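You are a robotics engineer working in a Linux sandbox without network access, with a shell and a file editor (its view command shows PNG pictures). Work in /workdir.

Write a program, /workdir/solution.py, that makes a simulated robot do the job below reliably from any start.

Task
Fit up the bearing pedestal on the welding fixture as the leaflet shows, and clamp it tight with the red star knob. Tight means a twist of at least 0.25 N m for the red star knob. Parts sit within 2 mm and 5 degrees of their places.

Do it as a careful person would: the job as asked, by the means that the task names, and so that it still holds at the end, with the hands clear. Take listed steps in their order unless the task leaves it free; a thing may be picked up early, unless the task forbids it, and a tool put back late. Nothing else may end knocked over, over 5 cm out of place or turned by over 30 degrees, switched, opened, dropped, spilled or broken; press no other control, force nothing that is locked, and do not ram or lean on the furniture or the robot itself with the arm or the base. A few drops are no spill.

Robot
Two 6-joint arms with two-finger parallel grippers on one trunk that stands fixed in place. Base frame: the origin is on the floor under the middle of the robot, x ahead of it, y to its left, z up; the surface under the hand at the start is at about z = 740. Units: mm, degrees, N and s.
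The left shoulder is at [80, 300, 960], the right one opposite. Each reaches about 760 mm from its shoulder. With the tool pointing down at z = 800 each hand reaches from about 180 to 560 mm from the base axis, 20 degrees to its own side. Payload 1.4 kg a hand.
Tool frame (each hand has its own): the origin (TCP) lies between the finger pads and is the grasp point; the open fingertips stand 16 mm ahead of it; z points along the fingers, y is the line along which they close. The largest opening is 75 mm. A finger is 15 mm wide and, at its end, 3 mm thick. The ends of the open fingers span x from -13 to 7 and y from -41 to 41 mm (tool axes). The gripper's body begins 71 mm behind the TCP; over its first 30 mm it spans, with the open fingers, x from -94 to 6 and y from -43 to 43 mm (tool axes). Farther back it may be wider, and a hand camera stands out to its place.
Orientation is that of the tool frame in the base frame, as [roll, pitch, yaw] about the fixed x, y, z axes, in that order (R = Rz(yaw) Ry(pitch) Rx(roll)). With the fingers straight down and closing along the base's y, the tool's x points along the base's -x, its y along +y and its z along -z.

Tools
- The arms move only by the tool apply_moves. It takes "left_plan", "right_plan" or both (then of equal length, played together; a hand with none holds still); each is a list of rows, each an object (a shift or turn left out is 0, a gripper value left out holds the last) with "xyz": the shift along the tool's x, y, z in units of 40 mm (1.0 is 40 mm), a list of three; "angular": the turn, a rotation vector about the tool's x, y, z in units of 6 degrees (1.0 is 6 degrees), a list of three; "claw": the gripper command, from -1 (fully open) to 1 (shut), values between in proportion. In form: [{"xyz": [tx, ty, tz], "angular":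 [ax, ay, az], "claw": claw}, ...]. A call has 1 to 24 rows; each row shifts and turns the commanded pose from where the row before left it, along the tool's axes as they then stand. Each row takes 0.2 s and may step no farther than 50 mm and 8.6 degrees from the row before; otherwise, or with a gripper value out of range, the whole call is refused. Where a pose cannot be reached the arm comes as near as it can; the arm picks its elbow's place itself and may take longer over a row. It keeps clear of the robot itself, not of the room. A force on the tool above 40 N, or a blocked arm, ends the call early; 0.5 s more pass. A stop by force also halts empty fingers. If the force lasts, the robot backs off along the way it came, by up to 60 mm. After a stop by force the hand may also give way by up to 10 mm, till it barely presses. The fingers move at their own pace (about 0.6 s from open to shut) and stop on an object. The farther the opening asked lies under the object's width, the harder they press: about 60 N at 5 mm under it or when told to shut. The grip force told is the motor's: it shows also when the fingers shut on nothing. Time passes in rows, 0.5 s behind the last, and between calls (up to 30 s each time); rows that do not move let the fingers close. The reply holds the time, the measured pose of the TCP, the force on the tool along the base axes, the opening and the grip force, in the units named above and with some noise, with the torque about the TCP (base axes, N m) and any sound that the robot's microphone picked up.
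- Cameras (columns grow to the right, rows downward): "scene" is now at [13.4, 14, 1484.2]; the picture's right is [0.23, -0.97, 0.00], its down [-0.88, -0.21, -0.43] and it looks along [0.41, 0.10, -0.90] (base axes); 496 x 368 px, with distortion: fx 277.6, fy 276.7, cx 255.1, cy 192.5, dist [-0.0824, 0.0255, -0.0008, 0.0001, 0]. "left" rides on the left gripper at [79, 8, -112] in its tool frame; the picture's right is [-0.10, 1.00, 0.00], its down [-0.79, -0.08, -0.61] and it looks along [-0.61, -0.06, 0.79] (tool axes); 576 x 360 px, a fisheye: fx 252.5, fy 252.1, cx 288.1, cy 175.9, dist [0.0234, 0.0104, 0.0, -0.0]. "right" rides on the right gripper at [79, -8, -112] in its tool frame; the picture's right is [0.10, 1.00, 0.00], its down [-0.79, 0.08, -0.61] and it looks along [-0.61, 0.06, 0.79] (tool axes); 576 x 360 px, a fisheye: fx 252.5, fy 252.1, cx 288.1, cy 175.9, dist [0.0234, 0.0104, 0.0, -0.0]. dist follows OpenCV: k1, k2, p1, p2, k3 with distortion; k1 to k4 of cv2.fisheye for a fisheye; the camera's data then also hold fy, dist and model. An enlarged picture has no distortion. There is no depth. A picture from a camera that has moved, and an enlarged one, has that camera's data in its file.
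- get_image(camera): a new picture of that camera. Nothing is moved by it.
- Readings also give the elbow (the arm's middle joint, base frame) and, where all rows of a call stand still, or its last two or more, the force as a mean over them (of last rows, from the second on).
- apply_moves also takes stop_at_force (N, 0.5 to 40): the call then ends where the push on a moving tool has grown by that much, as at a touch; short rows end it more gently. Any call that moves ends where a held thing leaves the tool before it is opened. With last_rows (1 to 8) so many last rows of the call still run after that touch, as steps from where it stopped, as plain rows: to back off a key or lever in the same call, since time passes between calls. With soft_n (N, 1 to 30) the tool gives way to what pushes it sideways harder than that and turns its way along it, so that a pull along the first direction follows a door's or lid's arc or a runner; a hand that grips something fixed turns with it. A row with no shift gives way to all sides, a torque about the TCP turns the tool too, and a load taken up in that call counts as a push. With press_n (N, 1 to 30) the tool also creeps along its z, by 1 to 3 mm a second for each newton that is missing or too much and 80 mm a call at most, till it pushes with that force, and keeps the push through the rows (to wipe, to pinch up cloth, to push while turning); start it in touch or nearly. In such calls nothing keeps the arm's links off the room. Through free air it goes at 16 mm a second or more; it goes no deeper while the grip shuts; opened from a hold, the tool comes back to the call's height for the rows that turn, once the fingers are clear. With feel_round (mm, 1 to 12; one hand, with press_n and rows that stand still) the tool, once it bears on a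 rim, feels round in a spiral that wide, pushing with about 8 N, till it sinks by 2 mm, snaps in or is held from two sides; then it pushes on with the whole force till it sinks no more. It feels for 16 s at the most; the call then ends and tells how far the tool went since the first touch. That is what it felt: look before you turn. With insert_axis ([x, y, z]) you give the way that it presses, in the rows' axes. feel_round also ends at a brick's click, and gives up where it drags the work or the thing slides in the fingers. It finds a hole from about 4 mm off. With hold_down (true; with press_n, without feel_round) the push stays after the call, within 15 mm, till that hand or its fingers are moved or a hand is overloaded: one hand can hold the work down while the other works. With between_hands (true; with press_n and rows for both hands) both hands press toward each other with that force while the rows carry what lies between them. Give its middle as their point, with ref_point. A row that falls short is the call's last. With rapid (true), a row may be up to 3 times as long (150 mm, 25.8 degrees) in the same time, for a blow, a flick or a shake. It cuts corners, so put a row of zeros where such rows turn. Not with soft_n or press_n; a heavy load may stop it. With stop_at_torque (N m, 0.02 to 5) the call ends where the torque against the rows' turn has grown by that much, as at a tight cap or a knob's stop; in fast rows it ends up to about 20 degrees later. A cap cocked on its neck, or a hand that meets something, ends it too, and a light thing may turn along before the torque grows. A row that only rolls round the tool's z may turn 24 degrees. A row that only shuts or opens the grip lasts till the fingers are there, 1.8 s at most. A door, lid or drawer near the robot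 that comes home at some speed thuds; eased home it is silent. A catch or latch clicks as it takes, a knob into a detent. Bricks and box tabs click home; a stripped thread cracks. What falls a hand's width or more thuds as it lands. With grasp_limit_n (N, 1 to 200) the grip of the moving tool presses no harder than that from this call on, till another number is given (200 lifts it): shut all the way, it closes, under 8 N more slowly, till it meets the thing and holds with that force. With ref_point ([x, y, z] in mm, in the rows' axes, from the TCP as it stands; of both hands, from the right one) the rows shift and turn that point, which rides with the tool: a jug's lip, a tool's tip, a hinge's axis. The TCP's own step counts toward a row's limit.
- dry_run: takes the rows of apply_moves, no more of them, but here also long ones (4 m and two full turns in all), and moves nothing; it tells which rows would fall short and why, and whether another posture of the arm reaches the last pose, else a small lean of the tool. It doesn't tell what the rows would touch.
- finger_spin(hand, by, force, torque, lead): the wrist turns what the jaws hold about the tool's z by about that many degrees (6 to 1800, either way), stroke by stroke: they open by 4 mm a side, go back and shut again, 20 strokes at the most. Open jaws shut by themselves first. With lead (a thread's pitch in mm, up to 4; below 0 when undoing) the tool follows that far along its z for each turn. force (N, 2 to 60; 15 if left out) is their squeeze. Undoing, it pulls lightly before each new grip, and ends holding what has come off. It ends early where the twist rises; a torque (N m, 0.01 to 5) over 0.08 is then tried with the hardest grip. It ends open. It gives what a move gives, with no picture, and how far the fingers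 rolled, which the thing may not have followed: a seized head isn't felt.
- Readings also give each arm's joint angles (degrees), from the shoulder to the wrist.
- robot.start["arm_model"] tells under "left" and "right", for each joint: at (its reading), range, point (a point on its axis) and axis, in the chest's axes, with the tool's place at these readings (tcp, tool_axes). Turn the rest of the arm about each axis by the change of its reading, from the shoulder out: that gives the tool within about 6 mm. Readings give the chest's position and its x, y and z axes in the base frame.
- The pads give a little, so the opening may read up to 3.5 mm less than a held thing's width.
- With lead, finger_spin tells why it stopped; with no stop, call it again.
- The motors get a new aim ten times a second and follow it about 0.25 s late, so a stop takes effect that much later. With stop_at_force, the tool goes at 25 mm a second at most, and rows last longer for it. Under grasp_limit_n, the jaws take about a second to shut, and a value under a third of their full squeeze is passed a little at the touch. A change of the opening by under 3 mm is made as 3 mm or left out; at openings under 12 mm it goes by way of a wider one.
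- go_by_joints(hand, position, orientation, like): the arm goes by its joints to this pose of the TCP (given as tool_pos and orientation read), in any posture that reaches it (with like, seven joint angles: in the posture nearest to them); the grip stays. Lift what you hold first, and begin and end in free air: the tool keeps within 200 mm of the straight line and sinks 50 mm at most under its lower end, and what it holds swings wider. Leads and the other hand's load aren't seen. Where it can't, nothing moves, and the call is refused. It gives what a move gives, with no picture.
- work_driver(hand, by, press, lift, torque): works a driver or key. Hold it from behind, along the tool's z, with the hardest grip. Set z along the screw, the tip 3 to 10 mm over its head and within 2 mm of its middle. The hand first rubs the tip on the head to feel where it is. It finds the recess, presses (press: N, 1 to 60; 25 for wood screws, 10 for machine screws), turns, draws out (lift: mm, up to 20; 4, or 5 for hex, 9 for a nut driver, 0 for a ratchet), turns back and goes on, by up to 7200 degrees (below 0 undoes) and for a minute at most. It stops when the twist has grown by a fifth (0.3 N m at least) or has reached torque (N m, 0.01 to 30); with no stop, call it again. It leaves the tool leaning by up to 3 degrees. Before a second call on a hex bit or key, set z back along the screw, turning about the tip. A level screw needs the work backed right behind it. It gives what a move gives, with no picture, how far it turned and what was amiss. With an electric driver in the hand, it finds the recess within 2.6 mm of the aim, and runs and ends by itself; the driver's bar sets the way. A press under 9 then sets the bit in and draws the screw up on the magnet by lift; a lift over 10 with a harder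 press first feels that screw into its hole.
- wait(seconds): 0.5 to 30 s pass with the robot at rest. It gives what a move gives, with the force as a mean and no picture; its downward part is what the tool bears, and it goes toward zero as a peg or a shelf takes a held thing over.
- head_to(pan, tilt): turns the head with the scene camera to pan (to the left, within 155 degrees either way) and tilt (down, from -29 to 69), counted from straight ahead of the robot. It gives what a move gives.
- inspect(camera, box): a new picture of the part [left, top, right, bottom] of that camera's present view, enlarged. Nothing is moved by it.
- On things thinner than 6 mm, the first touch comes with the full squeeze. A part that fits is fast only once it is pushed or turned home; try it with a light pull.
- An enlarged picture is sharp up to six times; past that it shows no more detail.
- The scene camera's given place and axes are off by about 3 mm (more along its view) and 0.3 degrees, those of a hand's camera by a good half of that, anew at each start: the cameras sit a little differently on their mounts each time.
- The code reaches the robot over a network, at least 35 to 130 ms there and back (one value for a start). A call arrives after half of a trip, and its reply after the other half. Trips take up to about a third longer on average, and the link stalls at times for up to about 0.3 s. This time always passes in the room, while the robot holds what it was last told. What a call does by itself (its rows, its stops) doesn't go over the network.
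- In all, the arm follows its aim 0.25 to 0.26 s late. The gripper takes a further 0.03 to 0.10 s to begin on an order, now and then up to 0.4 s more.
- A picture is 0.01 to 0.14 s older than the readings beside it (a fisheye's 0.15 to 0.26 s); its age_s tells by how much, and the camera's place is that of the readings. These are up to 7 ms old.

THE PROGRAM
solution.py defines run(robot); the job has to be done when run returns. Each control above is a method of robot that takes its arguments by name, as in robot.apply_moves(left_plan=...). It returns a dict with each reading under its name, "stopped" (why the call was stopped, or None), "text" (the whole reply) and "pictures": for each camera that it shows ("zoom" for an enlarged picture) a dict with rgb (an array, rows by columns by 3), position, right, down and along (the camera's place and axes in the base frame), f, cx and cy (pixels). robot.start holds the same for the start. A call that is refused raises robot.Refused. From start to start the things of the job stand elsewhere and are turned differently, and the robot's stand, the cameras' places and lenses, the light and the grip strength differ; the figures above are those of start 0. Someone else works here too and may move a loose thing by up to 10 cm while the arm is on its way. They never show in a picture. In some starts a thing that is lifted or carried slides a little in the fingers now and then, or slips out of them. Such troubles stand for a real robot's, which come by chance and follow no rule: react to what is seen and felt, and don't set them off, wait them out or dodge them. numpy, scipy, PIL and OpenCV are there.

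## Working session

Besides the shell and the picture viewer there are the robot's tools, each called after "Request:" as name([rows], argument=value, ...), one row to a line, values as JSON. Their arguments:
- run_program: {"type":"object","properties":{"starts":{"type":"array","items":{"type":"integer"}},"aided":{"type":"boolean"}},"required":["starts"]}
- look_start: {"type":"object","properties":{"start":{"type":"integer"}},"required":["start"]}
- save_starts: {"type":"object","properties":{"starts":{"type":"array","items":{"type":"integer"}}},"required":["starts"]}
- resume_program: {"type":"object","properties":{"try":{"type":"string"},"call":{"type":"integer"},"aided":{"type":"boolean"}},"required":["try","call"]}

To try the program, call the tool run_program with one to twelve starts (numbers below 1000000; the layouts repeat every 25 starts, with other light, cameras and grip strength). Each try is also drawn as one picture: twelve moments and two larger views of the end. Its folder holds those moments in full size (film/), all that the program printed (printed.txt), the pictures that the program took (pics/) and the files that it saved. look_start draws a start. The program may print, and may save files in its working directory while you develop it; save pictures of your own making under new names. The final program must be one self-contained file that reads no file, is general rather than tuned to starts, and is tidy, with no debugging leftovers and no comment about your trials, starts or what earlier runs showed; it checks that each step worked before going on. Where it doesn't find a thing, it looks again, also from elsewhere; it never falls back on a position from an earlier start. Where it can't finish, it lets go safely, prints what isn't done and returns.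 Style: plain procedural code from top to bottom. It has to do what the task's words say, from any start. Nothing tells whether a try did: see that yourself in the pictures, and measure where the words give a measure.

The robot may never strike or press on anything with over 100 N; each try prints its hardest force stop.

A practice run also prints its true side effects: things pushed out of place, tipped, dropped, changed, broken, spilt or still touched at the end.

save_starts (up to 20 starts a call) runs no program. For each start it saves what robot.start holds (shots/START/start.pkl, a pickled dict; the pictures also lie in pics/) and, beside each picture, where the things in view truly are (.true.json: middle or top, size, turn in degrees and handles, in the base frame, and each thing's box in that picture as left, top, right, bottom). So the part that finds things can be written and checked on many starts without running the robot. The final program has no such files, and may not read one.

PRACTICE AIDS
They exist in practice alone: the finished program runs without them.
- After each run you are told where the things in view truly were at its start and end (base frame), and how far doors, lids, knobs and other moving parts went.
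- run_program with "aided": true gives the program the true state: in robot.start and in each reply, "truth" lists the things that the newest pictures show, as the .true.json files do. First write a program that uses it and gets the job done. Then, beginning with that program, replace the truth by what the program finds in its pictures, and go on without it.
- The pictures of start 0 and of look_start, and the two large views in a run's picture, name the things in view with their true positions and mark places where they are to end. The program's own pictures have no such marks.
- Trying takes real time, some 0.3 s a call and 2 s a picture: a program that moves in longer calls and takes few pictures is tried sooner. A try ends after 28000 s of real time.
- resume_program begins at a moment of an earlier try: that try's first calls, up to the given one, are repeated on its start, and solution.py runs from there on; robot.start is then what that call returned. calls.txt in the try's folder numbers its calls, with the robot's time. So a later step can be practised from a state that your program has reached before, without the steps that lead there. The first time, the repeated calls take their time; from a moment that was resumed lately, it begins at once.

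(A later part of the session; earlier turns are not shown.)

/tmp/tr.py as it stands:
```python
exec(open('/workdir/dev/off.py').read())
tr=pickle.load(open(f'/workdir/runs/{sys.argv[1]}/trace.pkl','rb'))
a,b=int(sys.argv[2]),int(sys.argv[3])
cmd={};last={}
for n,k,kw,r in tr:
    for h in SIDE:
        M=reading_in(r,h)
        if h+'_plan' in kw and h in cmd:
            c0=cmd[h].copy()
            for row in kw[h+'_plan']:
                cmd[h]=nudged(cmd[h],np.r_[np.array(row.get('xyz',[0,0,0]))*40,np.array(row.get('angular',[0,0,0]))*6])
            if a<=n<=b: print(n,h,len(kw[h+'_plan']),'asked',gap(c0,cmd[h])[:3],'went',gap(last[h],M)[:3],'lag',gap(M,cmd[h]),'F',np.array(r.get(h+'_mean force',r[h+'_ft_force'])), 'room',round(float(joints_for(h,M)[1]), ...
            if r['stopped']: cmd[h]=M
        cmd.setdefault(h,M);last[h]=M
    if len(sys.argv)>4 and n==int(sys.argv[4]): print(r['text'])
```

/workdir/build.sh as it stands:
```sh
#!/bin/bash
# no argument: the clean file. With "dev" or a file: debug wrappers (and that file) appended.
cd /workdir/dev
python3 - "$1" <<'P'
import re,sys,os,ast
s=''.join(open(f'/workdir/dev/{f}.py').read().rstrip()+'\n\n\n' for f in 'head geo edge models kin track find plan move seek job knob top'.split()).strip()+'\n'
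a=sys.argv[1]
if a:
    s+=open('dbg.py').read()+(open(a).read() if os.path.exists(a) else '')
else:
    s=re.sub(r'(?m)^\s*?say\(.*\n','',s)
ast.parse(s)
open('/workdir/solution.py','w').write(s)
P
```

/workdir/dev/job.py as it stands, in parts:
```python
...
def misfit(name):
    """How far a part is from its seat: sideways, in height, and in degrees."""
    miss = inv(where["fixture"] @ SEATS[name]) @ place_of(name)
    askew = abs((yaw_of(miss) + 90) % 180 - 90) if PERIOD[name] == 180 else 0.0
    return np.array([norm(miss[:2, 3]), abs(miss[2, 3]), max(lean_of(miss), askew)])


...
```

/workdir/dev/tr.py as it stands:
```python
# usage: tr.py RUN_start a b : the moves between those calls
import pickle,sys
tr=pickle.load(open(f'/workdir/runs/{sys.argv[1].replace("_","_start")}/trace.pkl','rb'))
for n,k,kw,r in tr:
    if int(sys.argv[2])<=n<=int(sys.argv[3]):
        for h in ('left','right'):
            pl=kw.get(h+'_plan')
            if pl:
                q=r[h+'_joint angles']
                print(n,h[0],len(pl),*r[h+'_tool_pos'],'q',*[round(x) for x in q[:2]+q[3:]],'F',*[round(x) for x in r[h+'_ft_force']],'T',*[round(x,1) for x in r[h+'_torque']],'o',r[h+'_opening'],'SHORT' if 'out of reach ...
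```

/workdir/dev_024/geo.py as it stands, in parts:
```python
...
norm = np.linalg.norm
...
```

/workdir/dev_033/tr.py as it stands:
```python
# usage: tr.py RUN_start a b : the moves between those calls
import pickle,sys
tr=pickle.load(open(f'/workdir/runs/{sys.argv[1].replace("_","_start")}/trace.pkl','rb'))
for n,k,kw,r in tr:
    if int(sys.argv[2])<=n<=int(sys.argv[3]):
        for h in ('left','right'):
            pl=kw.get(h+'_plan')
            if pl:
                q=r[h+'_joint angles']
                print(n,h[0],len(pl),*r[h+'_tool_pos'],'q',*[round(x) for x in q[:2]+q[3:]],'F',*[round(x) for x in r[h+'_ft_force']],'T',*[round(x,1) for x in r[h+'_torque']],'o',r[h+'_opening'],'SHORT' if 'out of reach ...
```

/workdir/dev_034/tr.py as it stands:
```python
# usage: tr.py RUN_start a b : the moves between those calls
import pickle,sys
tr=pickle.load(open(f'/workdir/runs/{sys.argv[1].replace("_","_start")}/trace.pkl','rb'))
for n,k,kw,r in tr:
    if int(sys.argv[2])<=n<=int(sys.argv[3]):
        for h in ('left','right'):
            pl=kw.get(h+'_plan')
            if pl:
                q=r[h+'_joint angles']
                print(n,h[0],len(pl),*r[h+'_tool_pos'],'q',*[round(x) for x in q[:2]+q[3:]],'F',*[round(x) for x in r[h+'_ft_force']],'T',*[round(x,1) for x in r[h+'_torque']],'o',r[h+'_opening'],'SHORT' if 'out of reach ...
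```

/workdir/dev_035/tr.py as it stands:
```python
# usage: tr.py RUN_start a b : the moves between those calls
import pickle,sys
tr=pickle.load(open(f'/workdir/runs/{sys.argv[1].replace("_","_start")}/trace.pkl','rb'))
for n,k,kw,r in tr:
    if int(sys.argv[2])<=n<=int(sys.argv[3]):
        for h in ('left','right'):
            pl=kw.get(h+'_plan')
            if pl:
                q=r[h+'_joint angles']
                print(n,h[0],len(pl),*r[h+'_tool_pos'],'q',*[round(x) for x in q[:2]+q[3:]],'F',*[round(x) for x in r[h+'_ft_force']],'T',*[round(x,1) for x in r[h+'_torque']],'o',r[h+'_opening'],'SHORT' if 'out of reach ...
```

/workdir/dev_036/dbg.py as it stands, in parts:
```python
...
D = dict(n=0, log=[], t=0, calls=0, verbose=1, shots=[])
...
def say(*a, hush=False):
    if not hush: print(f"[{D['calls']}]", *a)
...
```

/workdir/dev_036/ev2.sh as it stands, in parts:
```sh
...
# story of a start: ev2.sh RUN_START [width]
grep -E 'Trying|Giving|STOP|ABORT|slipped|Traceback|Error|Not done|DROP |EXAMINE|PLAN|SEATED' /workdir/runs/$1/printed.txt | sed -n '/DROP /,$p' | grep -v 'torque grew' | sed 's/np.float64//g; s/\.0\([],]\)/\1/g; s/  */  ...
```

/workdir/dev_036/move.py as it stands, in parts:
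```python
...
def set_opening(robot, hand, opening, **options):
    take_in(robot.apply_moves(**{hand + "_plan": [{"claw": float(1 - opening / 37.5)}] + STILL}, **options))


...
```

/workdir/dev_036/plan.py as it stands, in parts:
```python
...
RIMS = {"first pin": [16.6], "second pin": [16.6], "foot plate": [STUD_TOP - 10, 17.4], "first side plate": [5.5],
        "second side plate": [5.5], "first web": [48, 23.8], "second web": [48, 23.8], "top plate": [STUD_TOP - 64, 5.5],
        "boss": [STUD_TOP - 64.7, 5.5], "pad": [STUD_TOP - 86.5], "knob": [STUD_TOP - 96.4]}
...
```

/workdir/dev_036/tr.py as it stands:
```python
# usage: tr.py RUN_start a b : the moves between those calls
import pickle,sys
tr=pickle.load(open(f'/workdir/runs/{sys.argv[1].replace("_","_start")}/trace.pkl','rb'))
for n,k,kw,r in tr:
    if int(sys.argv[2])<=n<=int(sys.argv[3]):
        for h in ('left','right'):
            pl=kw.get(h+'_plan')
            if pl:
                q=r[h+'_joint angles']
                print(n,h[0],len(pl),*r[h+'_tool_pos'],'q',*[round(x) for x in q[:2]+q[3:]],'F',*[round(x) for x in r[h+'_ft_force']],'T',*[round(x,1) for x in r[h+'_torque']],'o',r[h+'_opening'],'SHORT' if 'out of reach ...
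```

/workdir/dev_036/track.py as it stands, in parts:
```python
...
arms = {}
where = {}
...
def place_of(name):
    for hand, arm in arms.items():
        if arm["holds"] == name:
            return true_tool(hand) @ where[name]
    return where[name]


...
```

View /workdir/runs/038_start132/film.png

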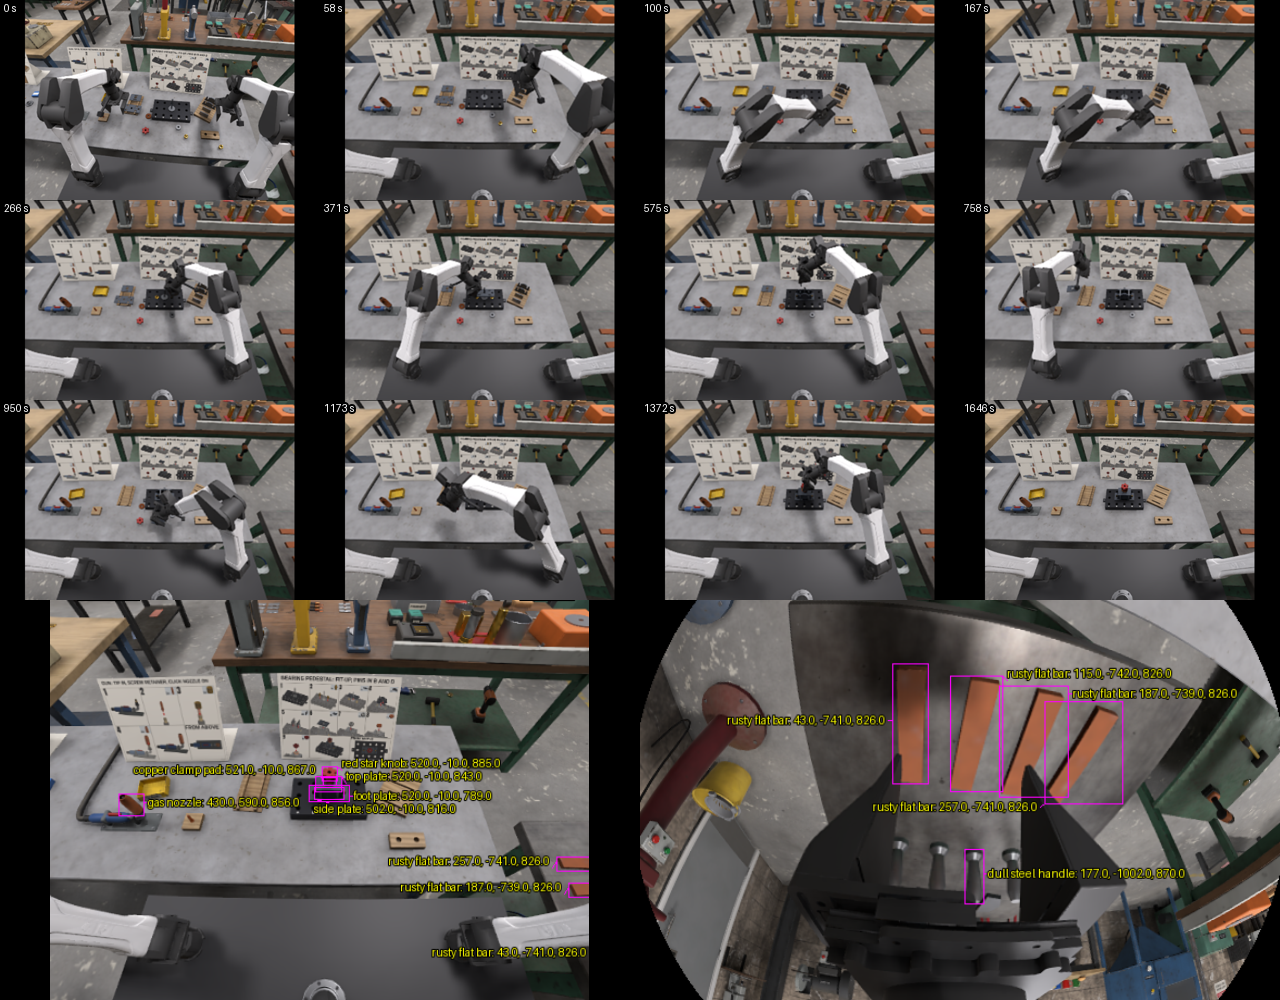

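```bash
cd /workdir; ls runs/038_start132/pics | awk -F_ '$1>480 && $1<640' | grep png | tr '\n' ' '; echo; sed -n '/^\[442\]/,/^\[512\]/p' runs/038_start132/printed.txt | grep -v "see .* \(rack\|fixture\)" | sed 's/np.float64//g; s/\.0\([],]\)/\1/g; s/  */ /g' | cut -c1-170; python3 dev/tr.py 038_132 455 475
```

```text
483_right.png 484_zoom.png 487_right.png 488_zoom.png 496_left.png 497_zoom.png 499_left.png 500_zoom.png 513_left.png 514_zoom.png 524_left.png 525_left.png 526_zoom.png 528_zoom.png 529_zoom.png 534_left.png 535_left.png 536_zoom.png 537_zoom.png 541_left.png 542_left.png 543_zoom.png 545_zoom.png 546_zoom.png 547_zoom.png 552_left.png 553_left.png 554_zoom.png 555_zoom.png 556_left.png 557_zoom.png 561_left.png 562_zoom.png 564_left.png 565_zoom.png 573_left.png 574_zoom.png 579_left.png 580_zoom.png 590_left.png 591_zoom.png 599_right.png 600_zoom.png 602_right.png 603_zoom.png 611_right.png 612_zoom.png 616_right.png 617_zoom.png 619_right.png 620_zoom.png 628_right.png 629_zoom.png 632_right.png 633_zoom.png 636_right.png 637_zoom.png 
[442] see right second web 0.82 [-0.4 0.2 -0.55 -1.33 -0.6 -0.95] 
[442] SEATED? second web [0.8 0.07 1.69] [-0.8 -0.02 0.07]
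[442] CHECKPOINT top plate t 706 real 795
[442] PLAN top plate left (-5, 30) (-10, 30) 5.7 32 38 False [614.32 265.26 760. ] 0 0
[450] see left top plate 0.82 [ 2.26 0.74 1.12 -0.18 0.15 -0.06] 
[453] see left top plate 0.78 [ 0.21 0.01 0.02 -0. 0.05 0. ] 
[454] down 14.3 stuck 0 miss [ 0.22 -0.37 -0.01] lead [-0.26 -1.23 -0.52] F [-0.8 0.52 2.3 ]
[455] down 6.7 done miss [ 0.48 -0.46 -0.05] lead [-0.08 -1.52 -0.63] F [-5.17 0.94 1.49]
[460] down 8.9 stuck 0 miss [0.05 1.31 0.01] lead [-0.19 -2.38 5.63] F [-2.21 0.02 1.87]
[461] down 5.1 stuck 0 miss [-0.59 1.53 0.06] lead [-0.15 -1.34 1.88] F [-0.46 -0.7 2.65]
[462] down 1.3 stuck 0 miss [0.31 1.16 0.08] lead [-0.62 -0.11 0.17] F [-0.87 -0.69 4.15]
[463] down 0.6 done miss [0.21 0.87 0.05] lead [-0.37 0.81 -1.24] F [-9.25 0.28 6.22]
[464] gripped top plate 28.8 [-4.44 0.54 -1.91 0.35 1.02 0.1 ]
[467] see left top plate 0.81 [-1.06 5.84 -0.86 -0.05 0.09 -0.44] 
[468] STOP stopped in row 6 (left hand): the held thing left the tool; the commanded pose is now the measured one
Trying again: the left hand met something.
The top plate has slipped out of the fingers.
[472] CHECKPOINT top plate t 767 real 851
[480] EXAMINE top plate [620.27 262.86 864.13] [((0.38), (0.59), 56, [502, 140, 767]), ((0.36), (0.58), 56, [500, 137, 763]), ((0.27), (0.54), 54, [650, 376, 764]), ((0.2
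[487] CONFIRM top plate left 0.38 -0.77 0.24 60 [500. 139. 767.] [-2. -1. -1. 4. -4. 1.]
[488] CONFIRM top plate left 0.36 -0.95 0.17 58 [500. 137. 762.] [-1. -1. -0. 2. -0. 1.]
[497] EXAMINE top plate [620.27 262.86 864.13] [((0.79), (0.59), 3, [630, 378, 752]), ((0.74), (0.58), 1, [630, 378, 752]), ((0.26), (0.54), 65, [554, 289, 778]), ((0.26)
[504] CONFIRM top plate left 0.79 2.88 0.81 2 [633. 382. 747.] [ 3. 5. -6. 0. -1. 0.]
[505] CONFIRM top plate left 0.74 2.99 0.82 1 [633. 382. 747.] [ 3. 5. -5. 1. 1. 1.]
[507] see left top plate 0.86 [-0.09 -0.43 -0.71 -0.35 0.05 -0.03] 
[507] PLAN top plate left (5, 30) (-10, 31) 5.8 32 38 False [633.31 382.43 743.09] 1 0
[512] see left top plate 0.85 [ 0.25 0.61 -0.66 -1.04 -0.14 0.19] 
455 l 5 602.3 232.7 778.4 q 7 57 68 28 91 4 F 0 0 2 T -0.0 0.1 -0.1 o 37.8 
456 l 4 603.5 232.6 779.1 q 7 57 68 28 91 4 F -6 1 1 T -0.0 0.0 -0.1 o 37.8 
457 l 4 601.5 233.9 777.5 q 7 57 69 28 90 5 F 8 -2 -3 T 0.1 0.1 0.0 o 37.8 
458 l 4 604.5 232.8 781.2 q 7 57 68 28 90 5 F 6 0 -4 T 0.1 0.0 0.0 o 37.8 
459 l 3 603.8 232.9 782.9 q 7 56 68 28 90 5 F -2 0 -2 T 0.0 -0.0 0.0 o 37.8 
460 l 5 603.0 233.0 780.5 q 7 56 68 28 90 4 F -2 -1 2 T -0.0 0.1 0.0 o 37.8 
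461 l 5 603.7 233.4 776.5 q 7 57 69 27 90 4 F -1 0 3 T 0.0 0.1 0.0 o 37.8 
462 l 5 602.8 233.9 772.5 q 7 57 69 26 90 4 F -1 -1 5 T 0.1 0.0 0.1 o 37.8 
463 l 3 603.1 234.5 771.7 q 6 57 69 26 90 5 F -9 2 6 T 0.1 -0.0 0.1 o 37.8 
464 l 3 607.8 234.9 773.6 q 6 58 69 25 90 4 F -7 0 6 T 0.1 -0.0 0.1 o 28.8 
465 l 13 604.8 233.4 808.9 q 7 55 66 32 90 5 F 0 1 -5 T -0.0 -0.1 -0.1 o 28.8 
468 l 8 607.5 233.4 876.2 q 7 51 57 44 90 5 F 1 -1 -1 T -0.0 0.0 -0.0 o 0.0 
470 l 3 609.6 233.3 878.4 q 7 51 57 44 90 5 F -9 1 -2 T 0.0 -0.0 -0.0 o 4.0 
471 l 3 607.6 233.5 876.4 q 6 51 57 44 90 5 F -1 1 -1 T -0.0 -0.0 0.0 o 8.0 
472 l 13 609.1 233.0 920.3 q 7 51 46 54 90 5 F -5 0 -3 T -0.0 -0.1 -0.0 o 8.0 
473 l 3 608.1 233.8 919.1 q 6 51 47 54 90 5 F 10 -2 2 T 0.0 0.0 0.0 o 75.0 
474 l 15 581.2 228.2 875.4 q 17 62 38 68 110 -42 F -3 1 0 T -0.1 -0.0 0.1 o 75.0 
475 l 7 578.0 230.7 849.6 q 17 64 41 65 110 -42 F -1 0 3 T -0.1 0.1 0.0 o 75.0 
```

```bash
cd /workdir; python3 - <<'E'
import cv2,numpy as np,glob
d='runs/038_start132/pics/'
ims=[cv2.imread(d+f+'.png')[::-1,::-1] for f in ['499_left','513_left','514_zoom','524_left','541_left','564_left']]
ims=[cv2.resize(i,(640,400)) for i in ims]
im=np.vstack([np.hstack(ims[k:k+2]) for k in (0,2,4)])
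cv2.imwrite('/tmp/a.png',(255*(im/255.)**.7).astype(np.uint8))
E
```

```text
(no output)
```

View /tmp/a.png

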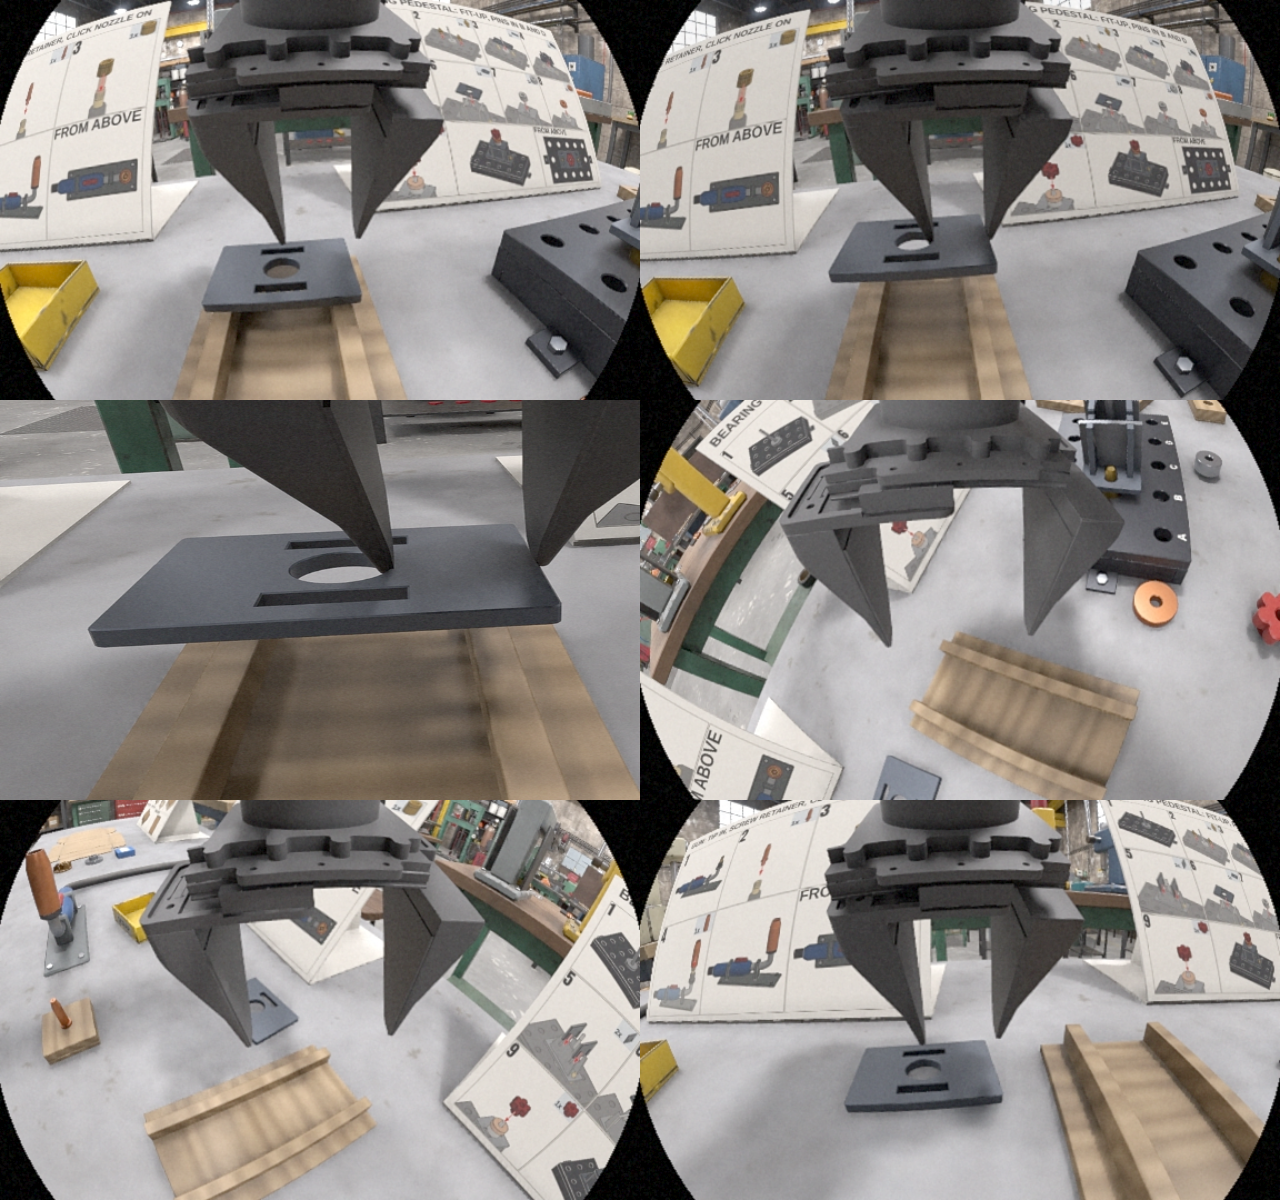

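```bash
cd /workdir; cat > /tmp/sl.py <<'E'
import re,glob,numpy as np
for f in sorted(glob.glob('/workdir/runs/0[23]*_start*/printed.txt')):
    t=open(f).read()
    if 'DROPS' in t or 'gripped' not in t: continue
    held=None;log=[]
    for l in t.split('\n'):
        m=re.match(r'\[(\d+)\] gripped (.*?) ([\d.]+) \[',l)
        if m: held=m[2];log=[];c0=int(m[1]);w=m[3];continue
        if not held: continue
        m=re.match(r'\[(\d+)\]\s+see \w+ '+held+r' ([\d.]+) \[(.*)\]',l)
        if m: log.append((int(m[1])-c0,float(m[2]),np.array(m[3].split(),float)))
        m=re.match(r'\[(\d+)\]',l)
        if m: c=int(m[1])-c0
        fell='left the tool' in l or 'slipped out' in l
        if fell or 'SEATED' in l or 'stroke' in l or 'CHECKPOINT' in l:
            big=[(k,s,v.round().astype(int).tolist()) for k,s,v in (log if fell else log[:-1]) if np.linalg.norm(v[:3])>4]
            if fell or big: print(f.split('/')[3][:3]+'_'+f.split('/')[3][9:],held,w,('FELL at +%d'%c) if fell else 'ok',big[:3] if big else [(k,v.round().astype(int).tolist()) for k,s,v in log][-2:])
            held=None
E
python3 /tmp/sl.py | cut -c1-170
```

```text
024_1 first web 57.1 ok [(3, 0.9, [0, 2, -7, 8, 1, 1])]
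024_5 foot plate 58.0 ok [(8, 0.87, [-2, 1, -9, -1, 9, 1])]
024_7 foot plate 57.7 ok [(14, 0.79, [0, 0, -4, 0, 4, 0]), (38, 0.71, [1, 0, -4, 0, 4, 0])]
024_7 first side plate 46.8 ok [(8, 0.8, [0, -1, -7, -1, 0, 0])]
024_8 second side plate 46.5 ok [(8, 0.82, [0, -1, -5, -1, 0, 0])]
024_8 knob 40.6 ok [(3, 0.81, [2, 3, -10, 9, -4, -1])]
025_10 foot plate 57.8 ok [(8, 0.91, [1, 0, -9, 0, -8, 0])]
025_10 second side plate 46.6 ok [(8, 0.75, [0, 1, -7, 1, 0, 0])]
025_15 foot plate 57.8 FELL at +4 [(3, [-1, 0, 0, 0, 0, 0])]
025_29 foot plate 57.8 FELL at +4 [(3, [-1, 0, 0, 0, 0, 0])]
025_6 first web 57.4 ok [(24, 0.8, [6, 5, 0, 5, 0, 0])]
025_6 top plate 28.8 ok [(3, 0.77, [-4, 6, 0, 0, 0, 0])]
025_7 first web 57.4 ok [(8, 0.81, [0, 2, -7, 1, 0, 0]), (23, 0.62, [1, -6, -2, -7, 0, 0])]
025_7 top plate 28.8 ok [(3, 0.77, [-1, 5, -2, 0, 0, 0])]
025_9 top plate 28.9 ok [(3, 0.77, [-1, 6, -1, 0, 0, 1]), (22, 0.17, [-3, -8, 1, 5, -2, 8]), (25, 0.12, [0, -5, 0, 0, -1, 8])]
027_12 foot plate 57.7 FELL at +1 []
027_14 second side plate 46.8 ok [(8, 0.78, [0, 0, -7, 1, 0, 0]), (31, 0.81, [0, -6, -2, -6, 0, 0]), (45, 0.85, [0, -16, 3, -17, 1, 0])]
027_18 foot plate 57.8 ok [(22, 0.76, [0, 0, -4, 0, 4, 0])]
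027_18 boss 33.0 FELL at +4 [(3, [0, 1, 0, 0, 0, 0])]
027_51 foot plate 57.9 FELL at +1 []
027_55 foot plate 57.7 ok [(7, 0.85, [0, 0, -4, 0, 4, 0])]
027_55 first side plate 46.8 ok [(3, 0.83, [0, 1, 4, 1, 0, 0])]
027_55 pad 38.5 FELL at +4 [(3, [0, 1, 0, 0, 0, 0])]
027_55 knob 40.3 FELL at +1 []
027_57 second side plate 46.8 FELL at +4 [(3, [0, 1, 0, 1, 0, 0])]
031_13 first side plate 46.4 ok [(27, 0.26, [2, 6, 7, -7, 0, 1]), (32, 0.27, [-6, -2, 2, 7, -1, 1])]
031_14 second web 57.6 ok [(8, 0.8, [0, 1, -7, 2, 0, 0])]
031_21 first pin 22.6 FELL at +4 [(3, [1, -1, 1, 0, 0, 0])]
031_21 second side plate 46.5 ok [(39, 0.81, [0, -4, 1, -4, 0, 0])]
031_21 first web 57.6 ok [(20, 0.88, [0, 0, -5, 1, -1, -2])]
031_21 knob 40.0 ok [(3, 0.81, [2, 2, 3, 0, -1, 0])]
032_19 foot plate 57.7 FELL at +1 []
032_19 first web 57.5 ok [(8, 0.82, [0, 1, -4, 0, 0, 0])]
032_19 top plate 57.7 ok [(13, 0.86, [0, 0, -4, 0, -3, 0])]
032_4 first pin 22.7 FELL at +4 [(3, [-1, 0, -1, 0, 0, 0])]
032_4 first web 57.6 ok [(8, 0.78, [0, 1, -7, 1, 0, 1])]
032_4 second web 57.2 ok [(8, 0.74, [0, 0, -5, 0, 0, 0])]
032_51 first web 57.5 ok [(3, 0.91, [-1, -5, -15, -2, 0, 0])]
032_57 first side plate 46.4 ok [(8, 0.84, [0, -1, -6, -2, 0, 0])]
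032_57 second web 57.5 ok [(8, 0.77, [0, 1, -4, 0, 0, 1])]
032_57 top plate 28.7 FELL at +5 [(3, 0.82, [-2, 6, -2, 0, 0, 0])]
032_57 top plate 32.1 FELL at +1 []
032_6 first pin 22.6 ok [(65, 0.55, [8, -4, -1, -8, -14, 0]), (75, 0.71, [4, -3, 3, -9, -14, 0])]
032_6 foot plate 57.6 FELL at +182 [(3, 0.73, [2, -1, -6, 0, -8, 1]), (8, 0.76, [-10, -1, 1, 0, 0, 1]), (31, 0.67, [2, -1, 8, 0, 2, 0])]
032_6 top plate 28.8 ok [(3, 0.82, [-2, 4, -1, 0, 0, -1])]
032_6 top plate 57.1 ok [(3, 0.84, [-1, -1, -8, 0, -11, 0])]
032_6 top plate 57.8 ok [(3, 0.95, [-1, 0, -5, 0, -7, -1])]
033_12 foot plate 57.7 ok [(8, 0.86, [-1, 0, -6, 0, 6, 0])]
033_18 second side plate 46.5 ok [(13, 0.78, [0, 0, -5, 0, 0, 0])]
033_2 second side plate 46.4 ok [(29, 0.82, [0, -4, 1, -4, 0, 0])]
033_22 top plate 28.8 ok [(3, 0.75, [-1, 5, -1, 0, 0, 0])]
033_29 first web 57.5 ok [(8, 0.71, [0, 1, -6, 0, 0, 0])]
033_29 second web 57.5 ok [(38, 0.82, [0, 1, -4, 1, 0, 0])]
033_4 top plate 57.6 FELL at +1 []
033_4 pad 37.1 FELL at +1 []
033_6 top plate 28.8 ok [(3, 0.79, [-3, 4, -1, 0, 0, 0])]
033_6 top plate 57.1 ok [(3, 0.93, [0, 1, -8, 0, -11, 0])]
033_6 top plate 57.8 ok [(3, 0.87, [-1, 0, -5, 0, -7, 0])]
033_9 top plate 28.9 ok [(3, 0.75, [2, 7, -2, 0, 0, 1])]
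038_107 second side plate 46.8 FELL at +1 []
038_107 second side plate 46.4 ok [(11, 0.75, [0, 0, -7, 0, 0, 0])]
038_107 top plate 28.9 ok [(3, 0.85, [-2, 5, -1, 0, 0, 0])]
038_132 first pin 22.5 FELL at +1 []
038_132 second web 57.5 ok [(3, 0.86, [-1, 0, -6, 1, 0, 0])]
038_132 top plate 28.8 FELL at +4 [(3, 0.81, [-1, 6, -1, 0, 0, 0])]
```

```bash
cd /workdir; cat > /tmp/inject2.py <<'E'
# development only: lets chosen parts go just over their seats, to exercise the recovery
D['spare'] = 22
_steer = steer
def steer(robot, hand, way, touching=False, **options):
    if 'drops' not in D:
        D['rng'] = rng = np.random.default_rng(int(abs(sum(robot.start['left_joint angles']) * 1e3 + robot.start['pictures']['scene']['f'] * 1e4)) + SALT)
        D['drops'] = {str(rng.choice(group)): int(rng.choice([1, 2, 3, 4])) for group in GROUPS}
        say('DROPS', D['drops'])
    name = arms[hand]['holds']
    if name in D['drops'] and misfit(name)[0] < 12 and misfit(name)[1] < RIMS[name][0] + 30:
        D['drops'][name] -= 1
        if D['drops'][name] <= 0:
            del D['drops'][name]
            say('DROP', name, misfit(name), place_of(name)[:3, 3], 'fixture', where['fixture'][:2, 3])
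            set_opening(robot, hand, min(arms[hand]['opening'] + (3 if arms[hand]['grip']['width'] == 47 else 8), 75)); set_opening(robot, hand, 0)
            say('DROP shut to', arms[hand]['opening']); arms[hand]['aim'] = None
            return 'left'
    return _steer(robot, hand, way, touching, **options)
GROUPS = [('first pin', 'second pin', 'foot plate'), ('first side plate', 'second side plate'), ('first web', 'second web', 'top plate'), ('boss', 'pad', 'knob')]
SALT = 0
E
./build.sh /tmp/inject2.py
```

```text
(no output)
```

Request:
run_program(starts=[78,79,80,81,82,84], aided=false)

```text
start 78: the program ran to its end; ended at 1699 s after 957 calls; force stops 0; side effects: none; picture: runs/039_start78/film.png
truly, at the start (base frame, mm): locating pin middle [394.0, -405.0, 762.0], turned 170.0 degrees; locating pin middle [272.0, -118.0, 762.0], turned 60.0 degrees; foot plate middle [367.0, 245.0, 763.0], turned -64.0 degrees; top plate middle [453.0, 287.0, 763.0], turned -64.0 degrees; side plate middle [539.0, -280.0, 774.0], turned -120.0 degrees; cross web middle [460.0, -234.0, 769.0], turned -120.0 degrees; side plate middle [579.0, -303.0, 774.0], turned -120.0 degrees; cross web middle [500.0, -257.0, 769.0], turned -120.0 degrees; turned boss middle [564.0, 217.0, 751.0], turned -54.0 degrees; copper clamp pad middle [306.0, 63.0, 745.0], turned 129.0 degrees; red star knob middle [292.0, -13.0, 753.0], turned 155.0 degrees; plate rest middle [410.0, 266.0, 750.0], turned -64.0 degrees; pin holder middle [315.0, -255.0, 751.0], turned -90.0 degrees; plate holder middle [520.0, -269.0, 749.0], turned -120.0 degrees; new tip middle [380.0, 440.0, 767.0], turned -90.0 degrees; tip holder middle [380.0, 440.0, 747.0], turned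 -90.0 degrees
truly, at the end (base frame, mm): locating pin middle [470.0, 40.0, 781.0], turned 51.0 degrees; foot plate middle [470.0, -10.0, 789.0], turned -90.0 degrees; top plate middle [471.0, -10.0, 843.0], turned -90.0 degrees; side plate middle [453.0, -10.0, 816.0], turned -90.0 degrees; cross web middle [471.0, -37.0, 816.0], turned 0.0 degrees; side plate middle [489.0, -10.0, 816.0], turned -90.0 degrees; cross web middle [471.0, 18.0, 816.0], turned 0.0 degrees; turned boss middle [471.0, -10.0, 851.0], turned -102.0 degrees; copper clamp pad middle [471.0, -10.0, 867.0], turned 111.0 degrees; red star knob middle [470.0, -10.0, 885.0], turned 90.0 degrees; rusty flat bar middle [65.0, -742.0, 826.0], turned -88.0 degrees; rusty flat bar middle [137.0, -739.0, 826.0], turned -88.0 degrees; rusty flat bar middle [-7.0, -741.0, 826.0], turned -86.0 degrees; rusty flat bar middle [207.0, -741.0, 826.0], turned -93.0 degrees; gas nozzle middle [380.0, 590.0, 856.0], turned -90.0 degrees; dull steel handle middle [127.0, -1002.0, 870.0], turned -73.0 degrees
.................................................................................................................................................................................................................................................................................................................................................................................................................................................................................................................................................................................................................................................................................................................................................................................................................................................................................................................................................................................................................................................................................................................................................................................................................................................................................................................................................................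...................................................................................................................................................................................................................................................................................................................................................................................................................................................................................................................................................................................................................................................................................................................................................................................................................................................................................................................................................................................................................................................................................................................................................................................................... END 957 real 2320 fitted 12

start 79: the program ran to its end; ended at 1778 s after 995 calls; force stops 0; side effects: none; picture: runs/039_start79/film.png
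truly, at the start (base frame, mm): locating pin middle [364.0, -178.0, 762.0], turned 43.0 degrees; locating pin middle [567.0, -224.0, 762.0], turned 8.0 degrees; foot plate middle [420.0, 220.0, 763.0], turned -72.0 degrees; top plate middle [512.0, 249.0, 763.0], turned -72.0 degrees; side plate middle [511.0, -352.0, 774.0], turned -110.0 degrees; cross web middle [425.0, -320.0, 769.0], turned -110.0 degrees; side plate middle [555.0, -368.0, 774.0], turned -110.0 degrees; cross web middle [468.0, -336.0, 769.0], turned -110.0 degrees; turned boss middle [588.0, 93.0, 751.0], turned -40.0 degrees; copper clamp pad middle [568.0, 8.0, 745.0], turned -159.0 degrees; red star knob middle [255.0, 175.0, 753.0], turned -66.0 degrees; new tip middle [380.0, 390.0, 767.0], turned -90.0 degrees; pin holder middle [315.0, -305.0, 751.0], turned -90.0 degrees; tip holder middle [380.0, 390.0, 747.0], turned -90.0 degrees; plate rest middle [466.0, 234.0, 750.0], turned -72.0 degrees; plate holder middle [490.0, -344.0, 749.0], turned -110.0 degrees
truly, at the end (base frame, mm): locating pin middle [470.0, -10.0, 781.0], turned 99.0 degrees; foot plate middle [470.0, -59.0, 789.0], turned -90.0 degrees; top plate middle [470.0, -59.0, 843.0], turned -90.0 degrees; side plate middle [452.0, -59.0, 816.0], turned 90.0 degrees; cross web middle [471.0, -86.0, 816.0], turned 0.0 degrees; side plate middle [489.0, -59.0, 816.0], turned -90.0 degrees; cross web middle [471.0, -32.0, 816.0], turned 0.0 degrees; turned boss middle [470.0, -59.0, 851.0], turned -60.0 degrees; copper clamp pad middle [470.0, -60.0, 867.0], turned 171.0 degrees; red star knob middle [470.0, -60.0, 885.0], turned -171.0 degrees; rusty flat bar middle [65.0, -792.0, 826.0], turned -88.0 degrees; rusty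 flat bar middle [137.0, -789.0, 826.0], turned -88.0 degrees; rusty flat bar middle [-7.0, -791.0, 826.0], turned -86.0 degrees; rusty flat bar middle [207.0, -791.0, 826.0], turned -93.0 degrees; gas nozzle middle [380.0, 540.0, 856.0], turned -90.0 degrees; dull steel handle middle [127.0, -1052.0, 870.0], turned -73.0 degrees
....................................................................................................................................................................................................................................................................................................................................................................................................................................................................................................................................................................................................................................................................................................................................................................................................................................................................................................................................................................................................................................................................................................................................................................................................................................................................................................................................................................................................................................................................................................................................................................................................................................................................................................................................................................................................................................................................................................................................................................................................................................................................................................................................................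................................................................................................................................................................................................................................................................................................................................................................................................................... END 995 real 2388 fitted 12

start 80: the program ran to its end; ended at 1845 s after 1123 calls; force stops 0; side effects: none; picture: runs/039_start80/film.png
truly, at the start (base frame, mm): locating pin middle [233.0, -127.0, 762.0], turned 179.0 degrees; locating pin middle [283.0, -341.0, 762.0], turned -92.0 degrees; foot plate middle [424.0, -43.0, 763.0], turned -105.0 degrees; top plate middle [517.0, -68.0, 763.0], turned -105.0 degrees; side plate middle [507.0, -519.0, 774.0], turned -84.0 degrees; cross web middle [415.0, -528.0, 769.0], turned -84.0 degrees; side plate middle [553.0, -514.0, 774.0], turned -84.0 degrees; cross web middle [461.0, -523.0, 769.0], turned -84.0 degrees; turned boss middle [602.0, -118.0, 751.0], turned -98.0 degrees; copper clamp pad middle [589.0, -192.0, 745.0], turned 12.0 degrees; red star knob middle [375.0, 106.0, 753.0], turned -118.0 degrees; burnt tip middle [380.0, 340.0, 869.0], turned -90.0 degrees; gas nozzle middle [380.0, 340.0, 856.0], turned -90.0 degrees; new tip middle [380.0, 190.0, 767.0], turned -90.0 degrees; pin holder middle [315.0, -505.0, 751.0], turned -90.0 degrees; tip holder middle [380.0, 190.0, 747.0], turned -90.0 degrees
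truly, at the end (base frame, mm): locating pin middle [470.0, -310.0, 781.0], turned 119.0 degrees; locating pin middle [470.0, -210.0, 781.0], turned 1.0 degrees; foot plate middle [470.0, -260.0, 789.0], turned -90.0 degrees; top plate middle [471.0, -261.0, 843.0], turned -90.0 degrees; side plate middle [453.0, -261.0, 816.0], turned -90.0 degrees; cross web middle [471.0, -288.0, 816.0], turned 0.0 degrees; side plate middle [489.0, -260.0, 816.0], turned -90.0 degrees; cross web middle [471.0, -234.0, 816.0], turned 0.0 degrees; turned boss middle [471.0, -260.0, 851.0], turned -139.0 degrees; copper clamp pad middle [470.0, -260.0, 867.0], turned 31.0 degrees; red star knob middle [470.0, -260.0, 885.0], turned 159.0 degrees; pin holder middle [315.0, -505.0, 751.0], turned -90.0 degrees; rusty flat bar middle [137.0, -989.0, 826.0], turned -88.0 degrees; rusty flat bar middle [65.0, -992.0, 826.0], turned -88.0 degrees; rusty flat bar middle [207.0, -991.0, 826.0], turned -93.0 degrees; gas nozzle middle [381.0, 341.0, 857.0], turned -90.0 degrees
..............................................................................................................................................................................................................................................................................................................................................................................................................................................................................................................................................................................................................................................................................................................................................................................................................................................................................................................................................................................................................................................................................................................................................................................................................................................................................................................................................................................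........................................................................................................................................................................................................................................................................................................................................................................................................................................................................................................................................................................................................................................................................................................................................................................................................................................................................................................................................................................................................................................................................................................................................................................................ END 1123 real 2411 fitted 12

start 81: the program ran to its end; ended at 2619 s after 1498 calls; force stops 0; side effects: none; picture: runs/039_start81/film.png
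truly, at the start (base frame, mm): locating pin middle [468.0, 48.0, 762.0], turned 55.0 degrees; locating pin middle [487.0, -398.0, 762.0], turned -125.0 degrees; foot plate middle [562.0, 246.0, 763.0], turned -127.0 degrees; top plate middle [639.0, 188.0, 763.0], turned -127.0 degrees; side plate middle [573.0, -295.0, 774.0], turned -87.0 degrees; cross web middle [481.0, -300.0, 769.0], turned -87.0 degrees; side plate middle [618.0, -293.0, 774.0], turned -87.0 degrees; cross web middle [527.0, -298.0, 769.0], turned -87.0 degrees; turned boss middle [366.0, 27.0, 751.0], turned 106.0 degrees; copper clamp pad middle [412.0, -192.0, 745.0], turned -76.0 degrees; red star knob middle [415.0, 123.0, 753.0], turned -89.0 degrees; pin holder middle [415.0, -305.0, 751.0], turned -90.0 degrees; new tip middle [480.0, 390.0, 767.0], turned -90.0 degrees; tip holder middle [480.0, 390.0, 747.0], turned -90.0 degrees; plate holder middle [550.0, -297.0, 749.0], turned -87.0 degrees; gas nozzle middle [480.0, 540.0, 856.0], turned -90.0 degrees
truly, at the end (base frame, mm): locating pin middle [570.0, -10.0, 781.0], turned 104.0 degrees; foot plate middle [570.0, -60.0, 789.0], turned 90.0 degrees; top plate middle [571.0, -61.0, 843.0], turned -90.0 degrees; side plate middle [552.0, -61.0, 816.0], turned -90.0 degrees; cross web middle [571.0, -87.0, 816.0], turned 0.0 degrees; side plate middle [589.0, -60.0, 816.0], turned -90.0 degrees; cross web middle [570.0, -33.0, 816.0], turned 0.0 degrees; turned boss middle [571.0, -60.0, 857.0], turned -14.0 degrees; copper clamp pad middle [571.0, -60.0, 872.0], turned -16.0 degrees; red star knob middle [415.0, 123.0, 753.0], turned -89.0 degrees; rusty flat bar middle [93.0, -791.0, 826.0], turned -86.0 degrees; rusty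 flat bar middle [165.0, -792.0, 826.0], turned -88.0 degrees; rusty flat bar middle [237.0, -789.0, 826.0], turned -88.0 degrees; rusty flat bar middle [307.0, -791.0, 826.0], turned -93.0 degrees; gas nozzle middle [480.0, 540.0, 856.0], turned -90.0 degrees
...........................................................................................................................................................................................................................................................................................................................................................................................................................................................................................................................................................................................................................................................................................................................................................................................................................................................................................................................................................................................................................................................................................................................................................................................................................................................................................................................................................................................................................................................................................................................................................................................................................................................................................................................................................................................................................................................................................................................................................................................................................................................................................................................................................................................................................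............................................................................................................................................................................................................................................................................................................................................ END 1498 real 3237 fitted 9

start 82: the program ran to its end; ended at 2268 s after 1244 calls; force stops 0; side effects: none; picture: runs/039_start82/film.png
truly, at the start (base frame, mm): locating pin middle [341.0, -107.0, 762.0], turned -98.0 degrees; locating pin middle [292.0, -309.0, 762.0], turned -36.0 degrees; foot plate middle [511.0, 263.0, 763.0], turned -94.0 degrees; top plate middle [607.0, 256.0, 763.0], turned -94.0 degrees; side plate middle [579.0, -267.0, 774.0], turned -119.0 degrees; cross web middle [499.0, -223.0, 769.0], turned -119.0 degrees; side plate middle [620.0, -290.0, 774.0], turned -119.0 degrees; cross web middle [539.0, -245.0, 769.0], turned -119.0 degrees; turned boss middle [400.0, -60.0, 751.0], turned 37.0 degrees; copper clamp pad middle [470.0, 141.0, 745.0], turned -105.0 degrees; red star knob middle [358.0, 140.0, 753.0], turned -111.0 degrees; pin holder middle [365.0, -255.0, 751.0], turned -90.0 degrees; new tip middle [430.0, 440.0, 767.0], turned -90.0 degrees; tip holder middle [430.0, 440.0, 747.0], turned -90.0 degrees; plate holder middle [559.0, -256.0, 749.0], turned -119.0 degrees; plate rest middle [559.0, 260.0, 750.0], turned -94.0 degrees
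truly, at the end (base frame, mm): locating pin middle [520.0, 40.0, 781.0], turned -54.0 degrees; foot plate middle [520.0, -10.0, 789.0], turned -90.0 degrees; top plate middle [520.0, -11.0, 843.0], turned -90.0 degrees; side plate middle [502.0, -11.0, 816.0], turned -90.0 degrees; cross web middle [520.0, -38.0, 816.0], turned 1.0 degrees; side plate middle [538.0, -11.0, 816.0], turned -90.0 degrees; cross web middle [520.0, 16.0, 816.0], turned 0.0 degrees; turned boss middle [520.0, -10.0, 851.0], turned 76.0 degrees; copper clamp pad middle [521.0, -9.0, 867.0], turned -55.0 degrees; red star knob middle [520.0, -10.0, 885.0], turned 136.0 degrees; rusty flat bar middle [115.0, -742.0, 826.0], turned -88.0 degrees; rusty flat bar middle [43.0, -741.0, 826.0], turned -86.0 degrees; rusty flat bar middle [187.0, -739.0, 826.0], turned -88.0 degrees; rusty flat bar middle [257.0, -741.0, 826.0], turned -93.0 degrees; gas nozzle middle [430.0, 590.0, 856.0], turned -90.0 degrees; dull steel handle middle [177.0, -1002.0, 870.0], turned -73.0 degrees
................................................................................................................................................................................................................................................................................................................................................................................................................................................................................................................................................................................................................................................................................................................................................................................................................................................................................................................................................................................................................................................................................................................................................................................................................................................................................................................................................................................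...................................................................................................................................................................................................................................................................................................................................................................................................................................................................................................................................................................................................................................................................................................................................................................................................................................................................................................................................................................................................................................................................................................................................................................................... END 1244 real 2847 fitted 12

start 84: the program ran to its end; ended at 2375 s after 1060 calls; force stops 0; side effects: wf knob on the floor; picture: runs/039_start84/film.png
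truly, at the start (base frame, mm): locating pin middle [266.0, -118.0, 762.0], turned -16.0 degrees; locating pin middle [662.0, -327.0, 762.0], turned 95.0 degrees; foot plate middle [555.0, 177.0, 763.0], turned -92.0 degrees; top plate middle [651.0, 174.0, 763.0], turned -92.0 degrees; side plate middle [527.0, -347.0, 774.0], turned -80.0 degrees; cross web middle [436.0, -362.0, 769.0], turned -80.0 degrees; side plate middle [572.0, -339.0, 774.0], turned -80.0 degrees; cross web middle [482.0, -355.0, 769.0], turned -80.0 degrees; turned boss middle [410.0, -53.0, 751.0], turned 145.0 degrees; copper clamp pad middle [383.0, -153.0, 745.0], turned -86.0 degrees; red star knob middle [318.0, 88.0, 753.0], turned -80.0 degrees; new tip middle [430.0, 340.0, 767.0], turned -90.0 degrees; tip holder middle [430.0, 340.0, 747.0], turned -90.0 degrees; pin holder middle [365.0, -355.0, 751.0], turned -90.0 degrees; plate holder middle [504.0, -351.0, 749.0], turned -80.0 degrees; burnt tip middle [430.0, 490.0, 869.0], turned -90.0 degrees
truly, at the end (base frame, mm): 
......................................................................................................................................................................................................................................................................................................................................................................................................................................................................................................................................................................................................................................................................................................................................................................................................................................................................................................................................................................................................................................................................................................................................................................................................................................................................................................................................................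................................................................................................................................................................................................................................................................................................................................................................................................................................................................................................................................................................................................................................................................................................................................................................................................................................................................................................................................................................................................................................................................................................................................................................................................................ END 1060 real 3101 fitted 10
```

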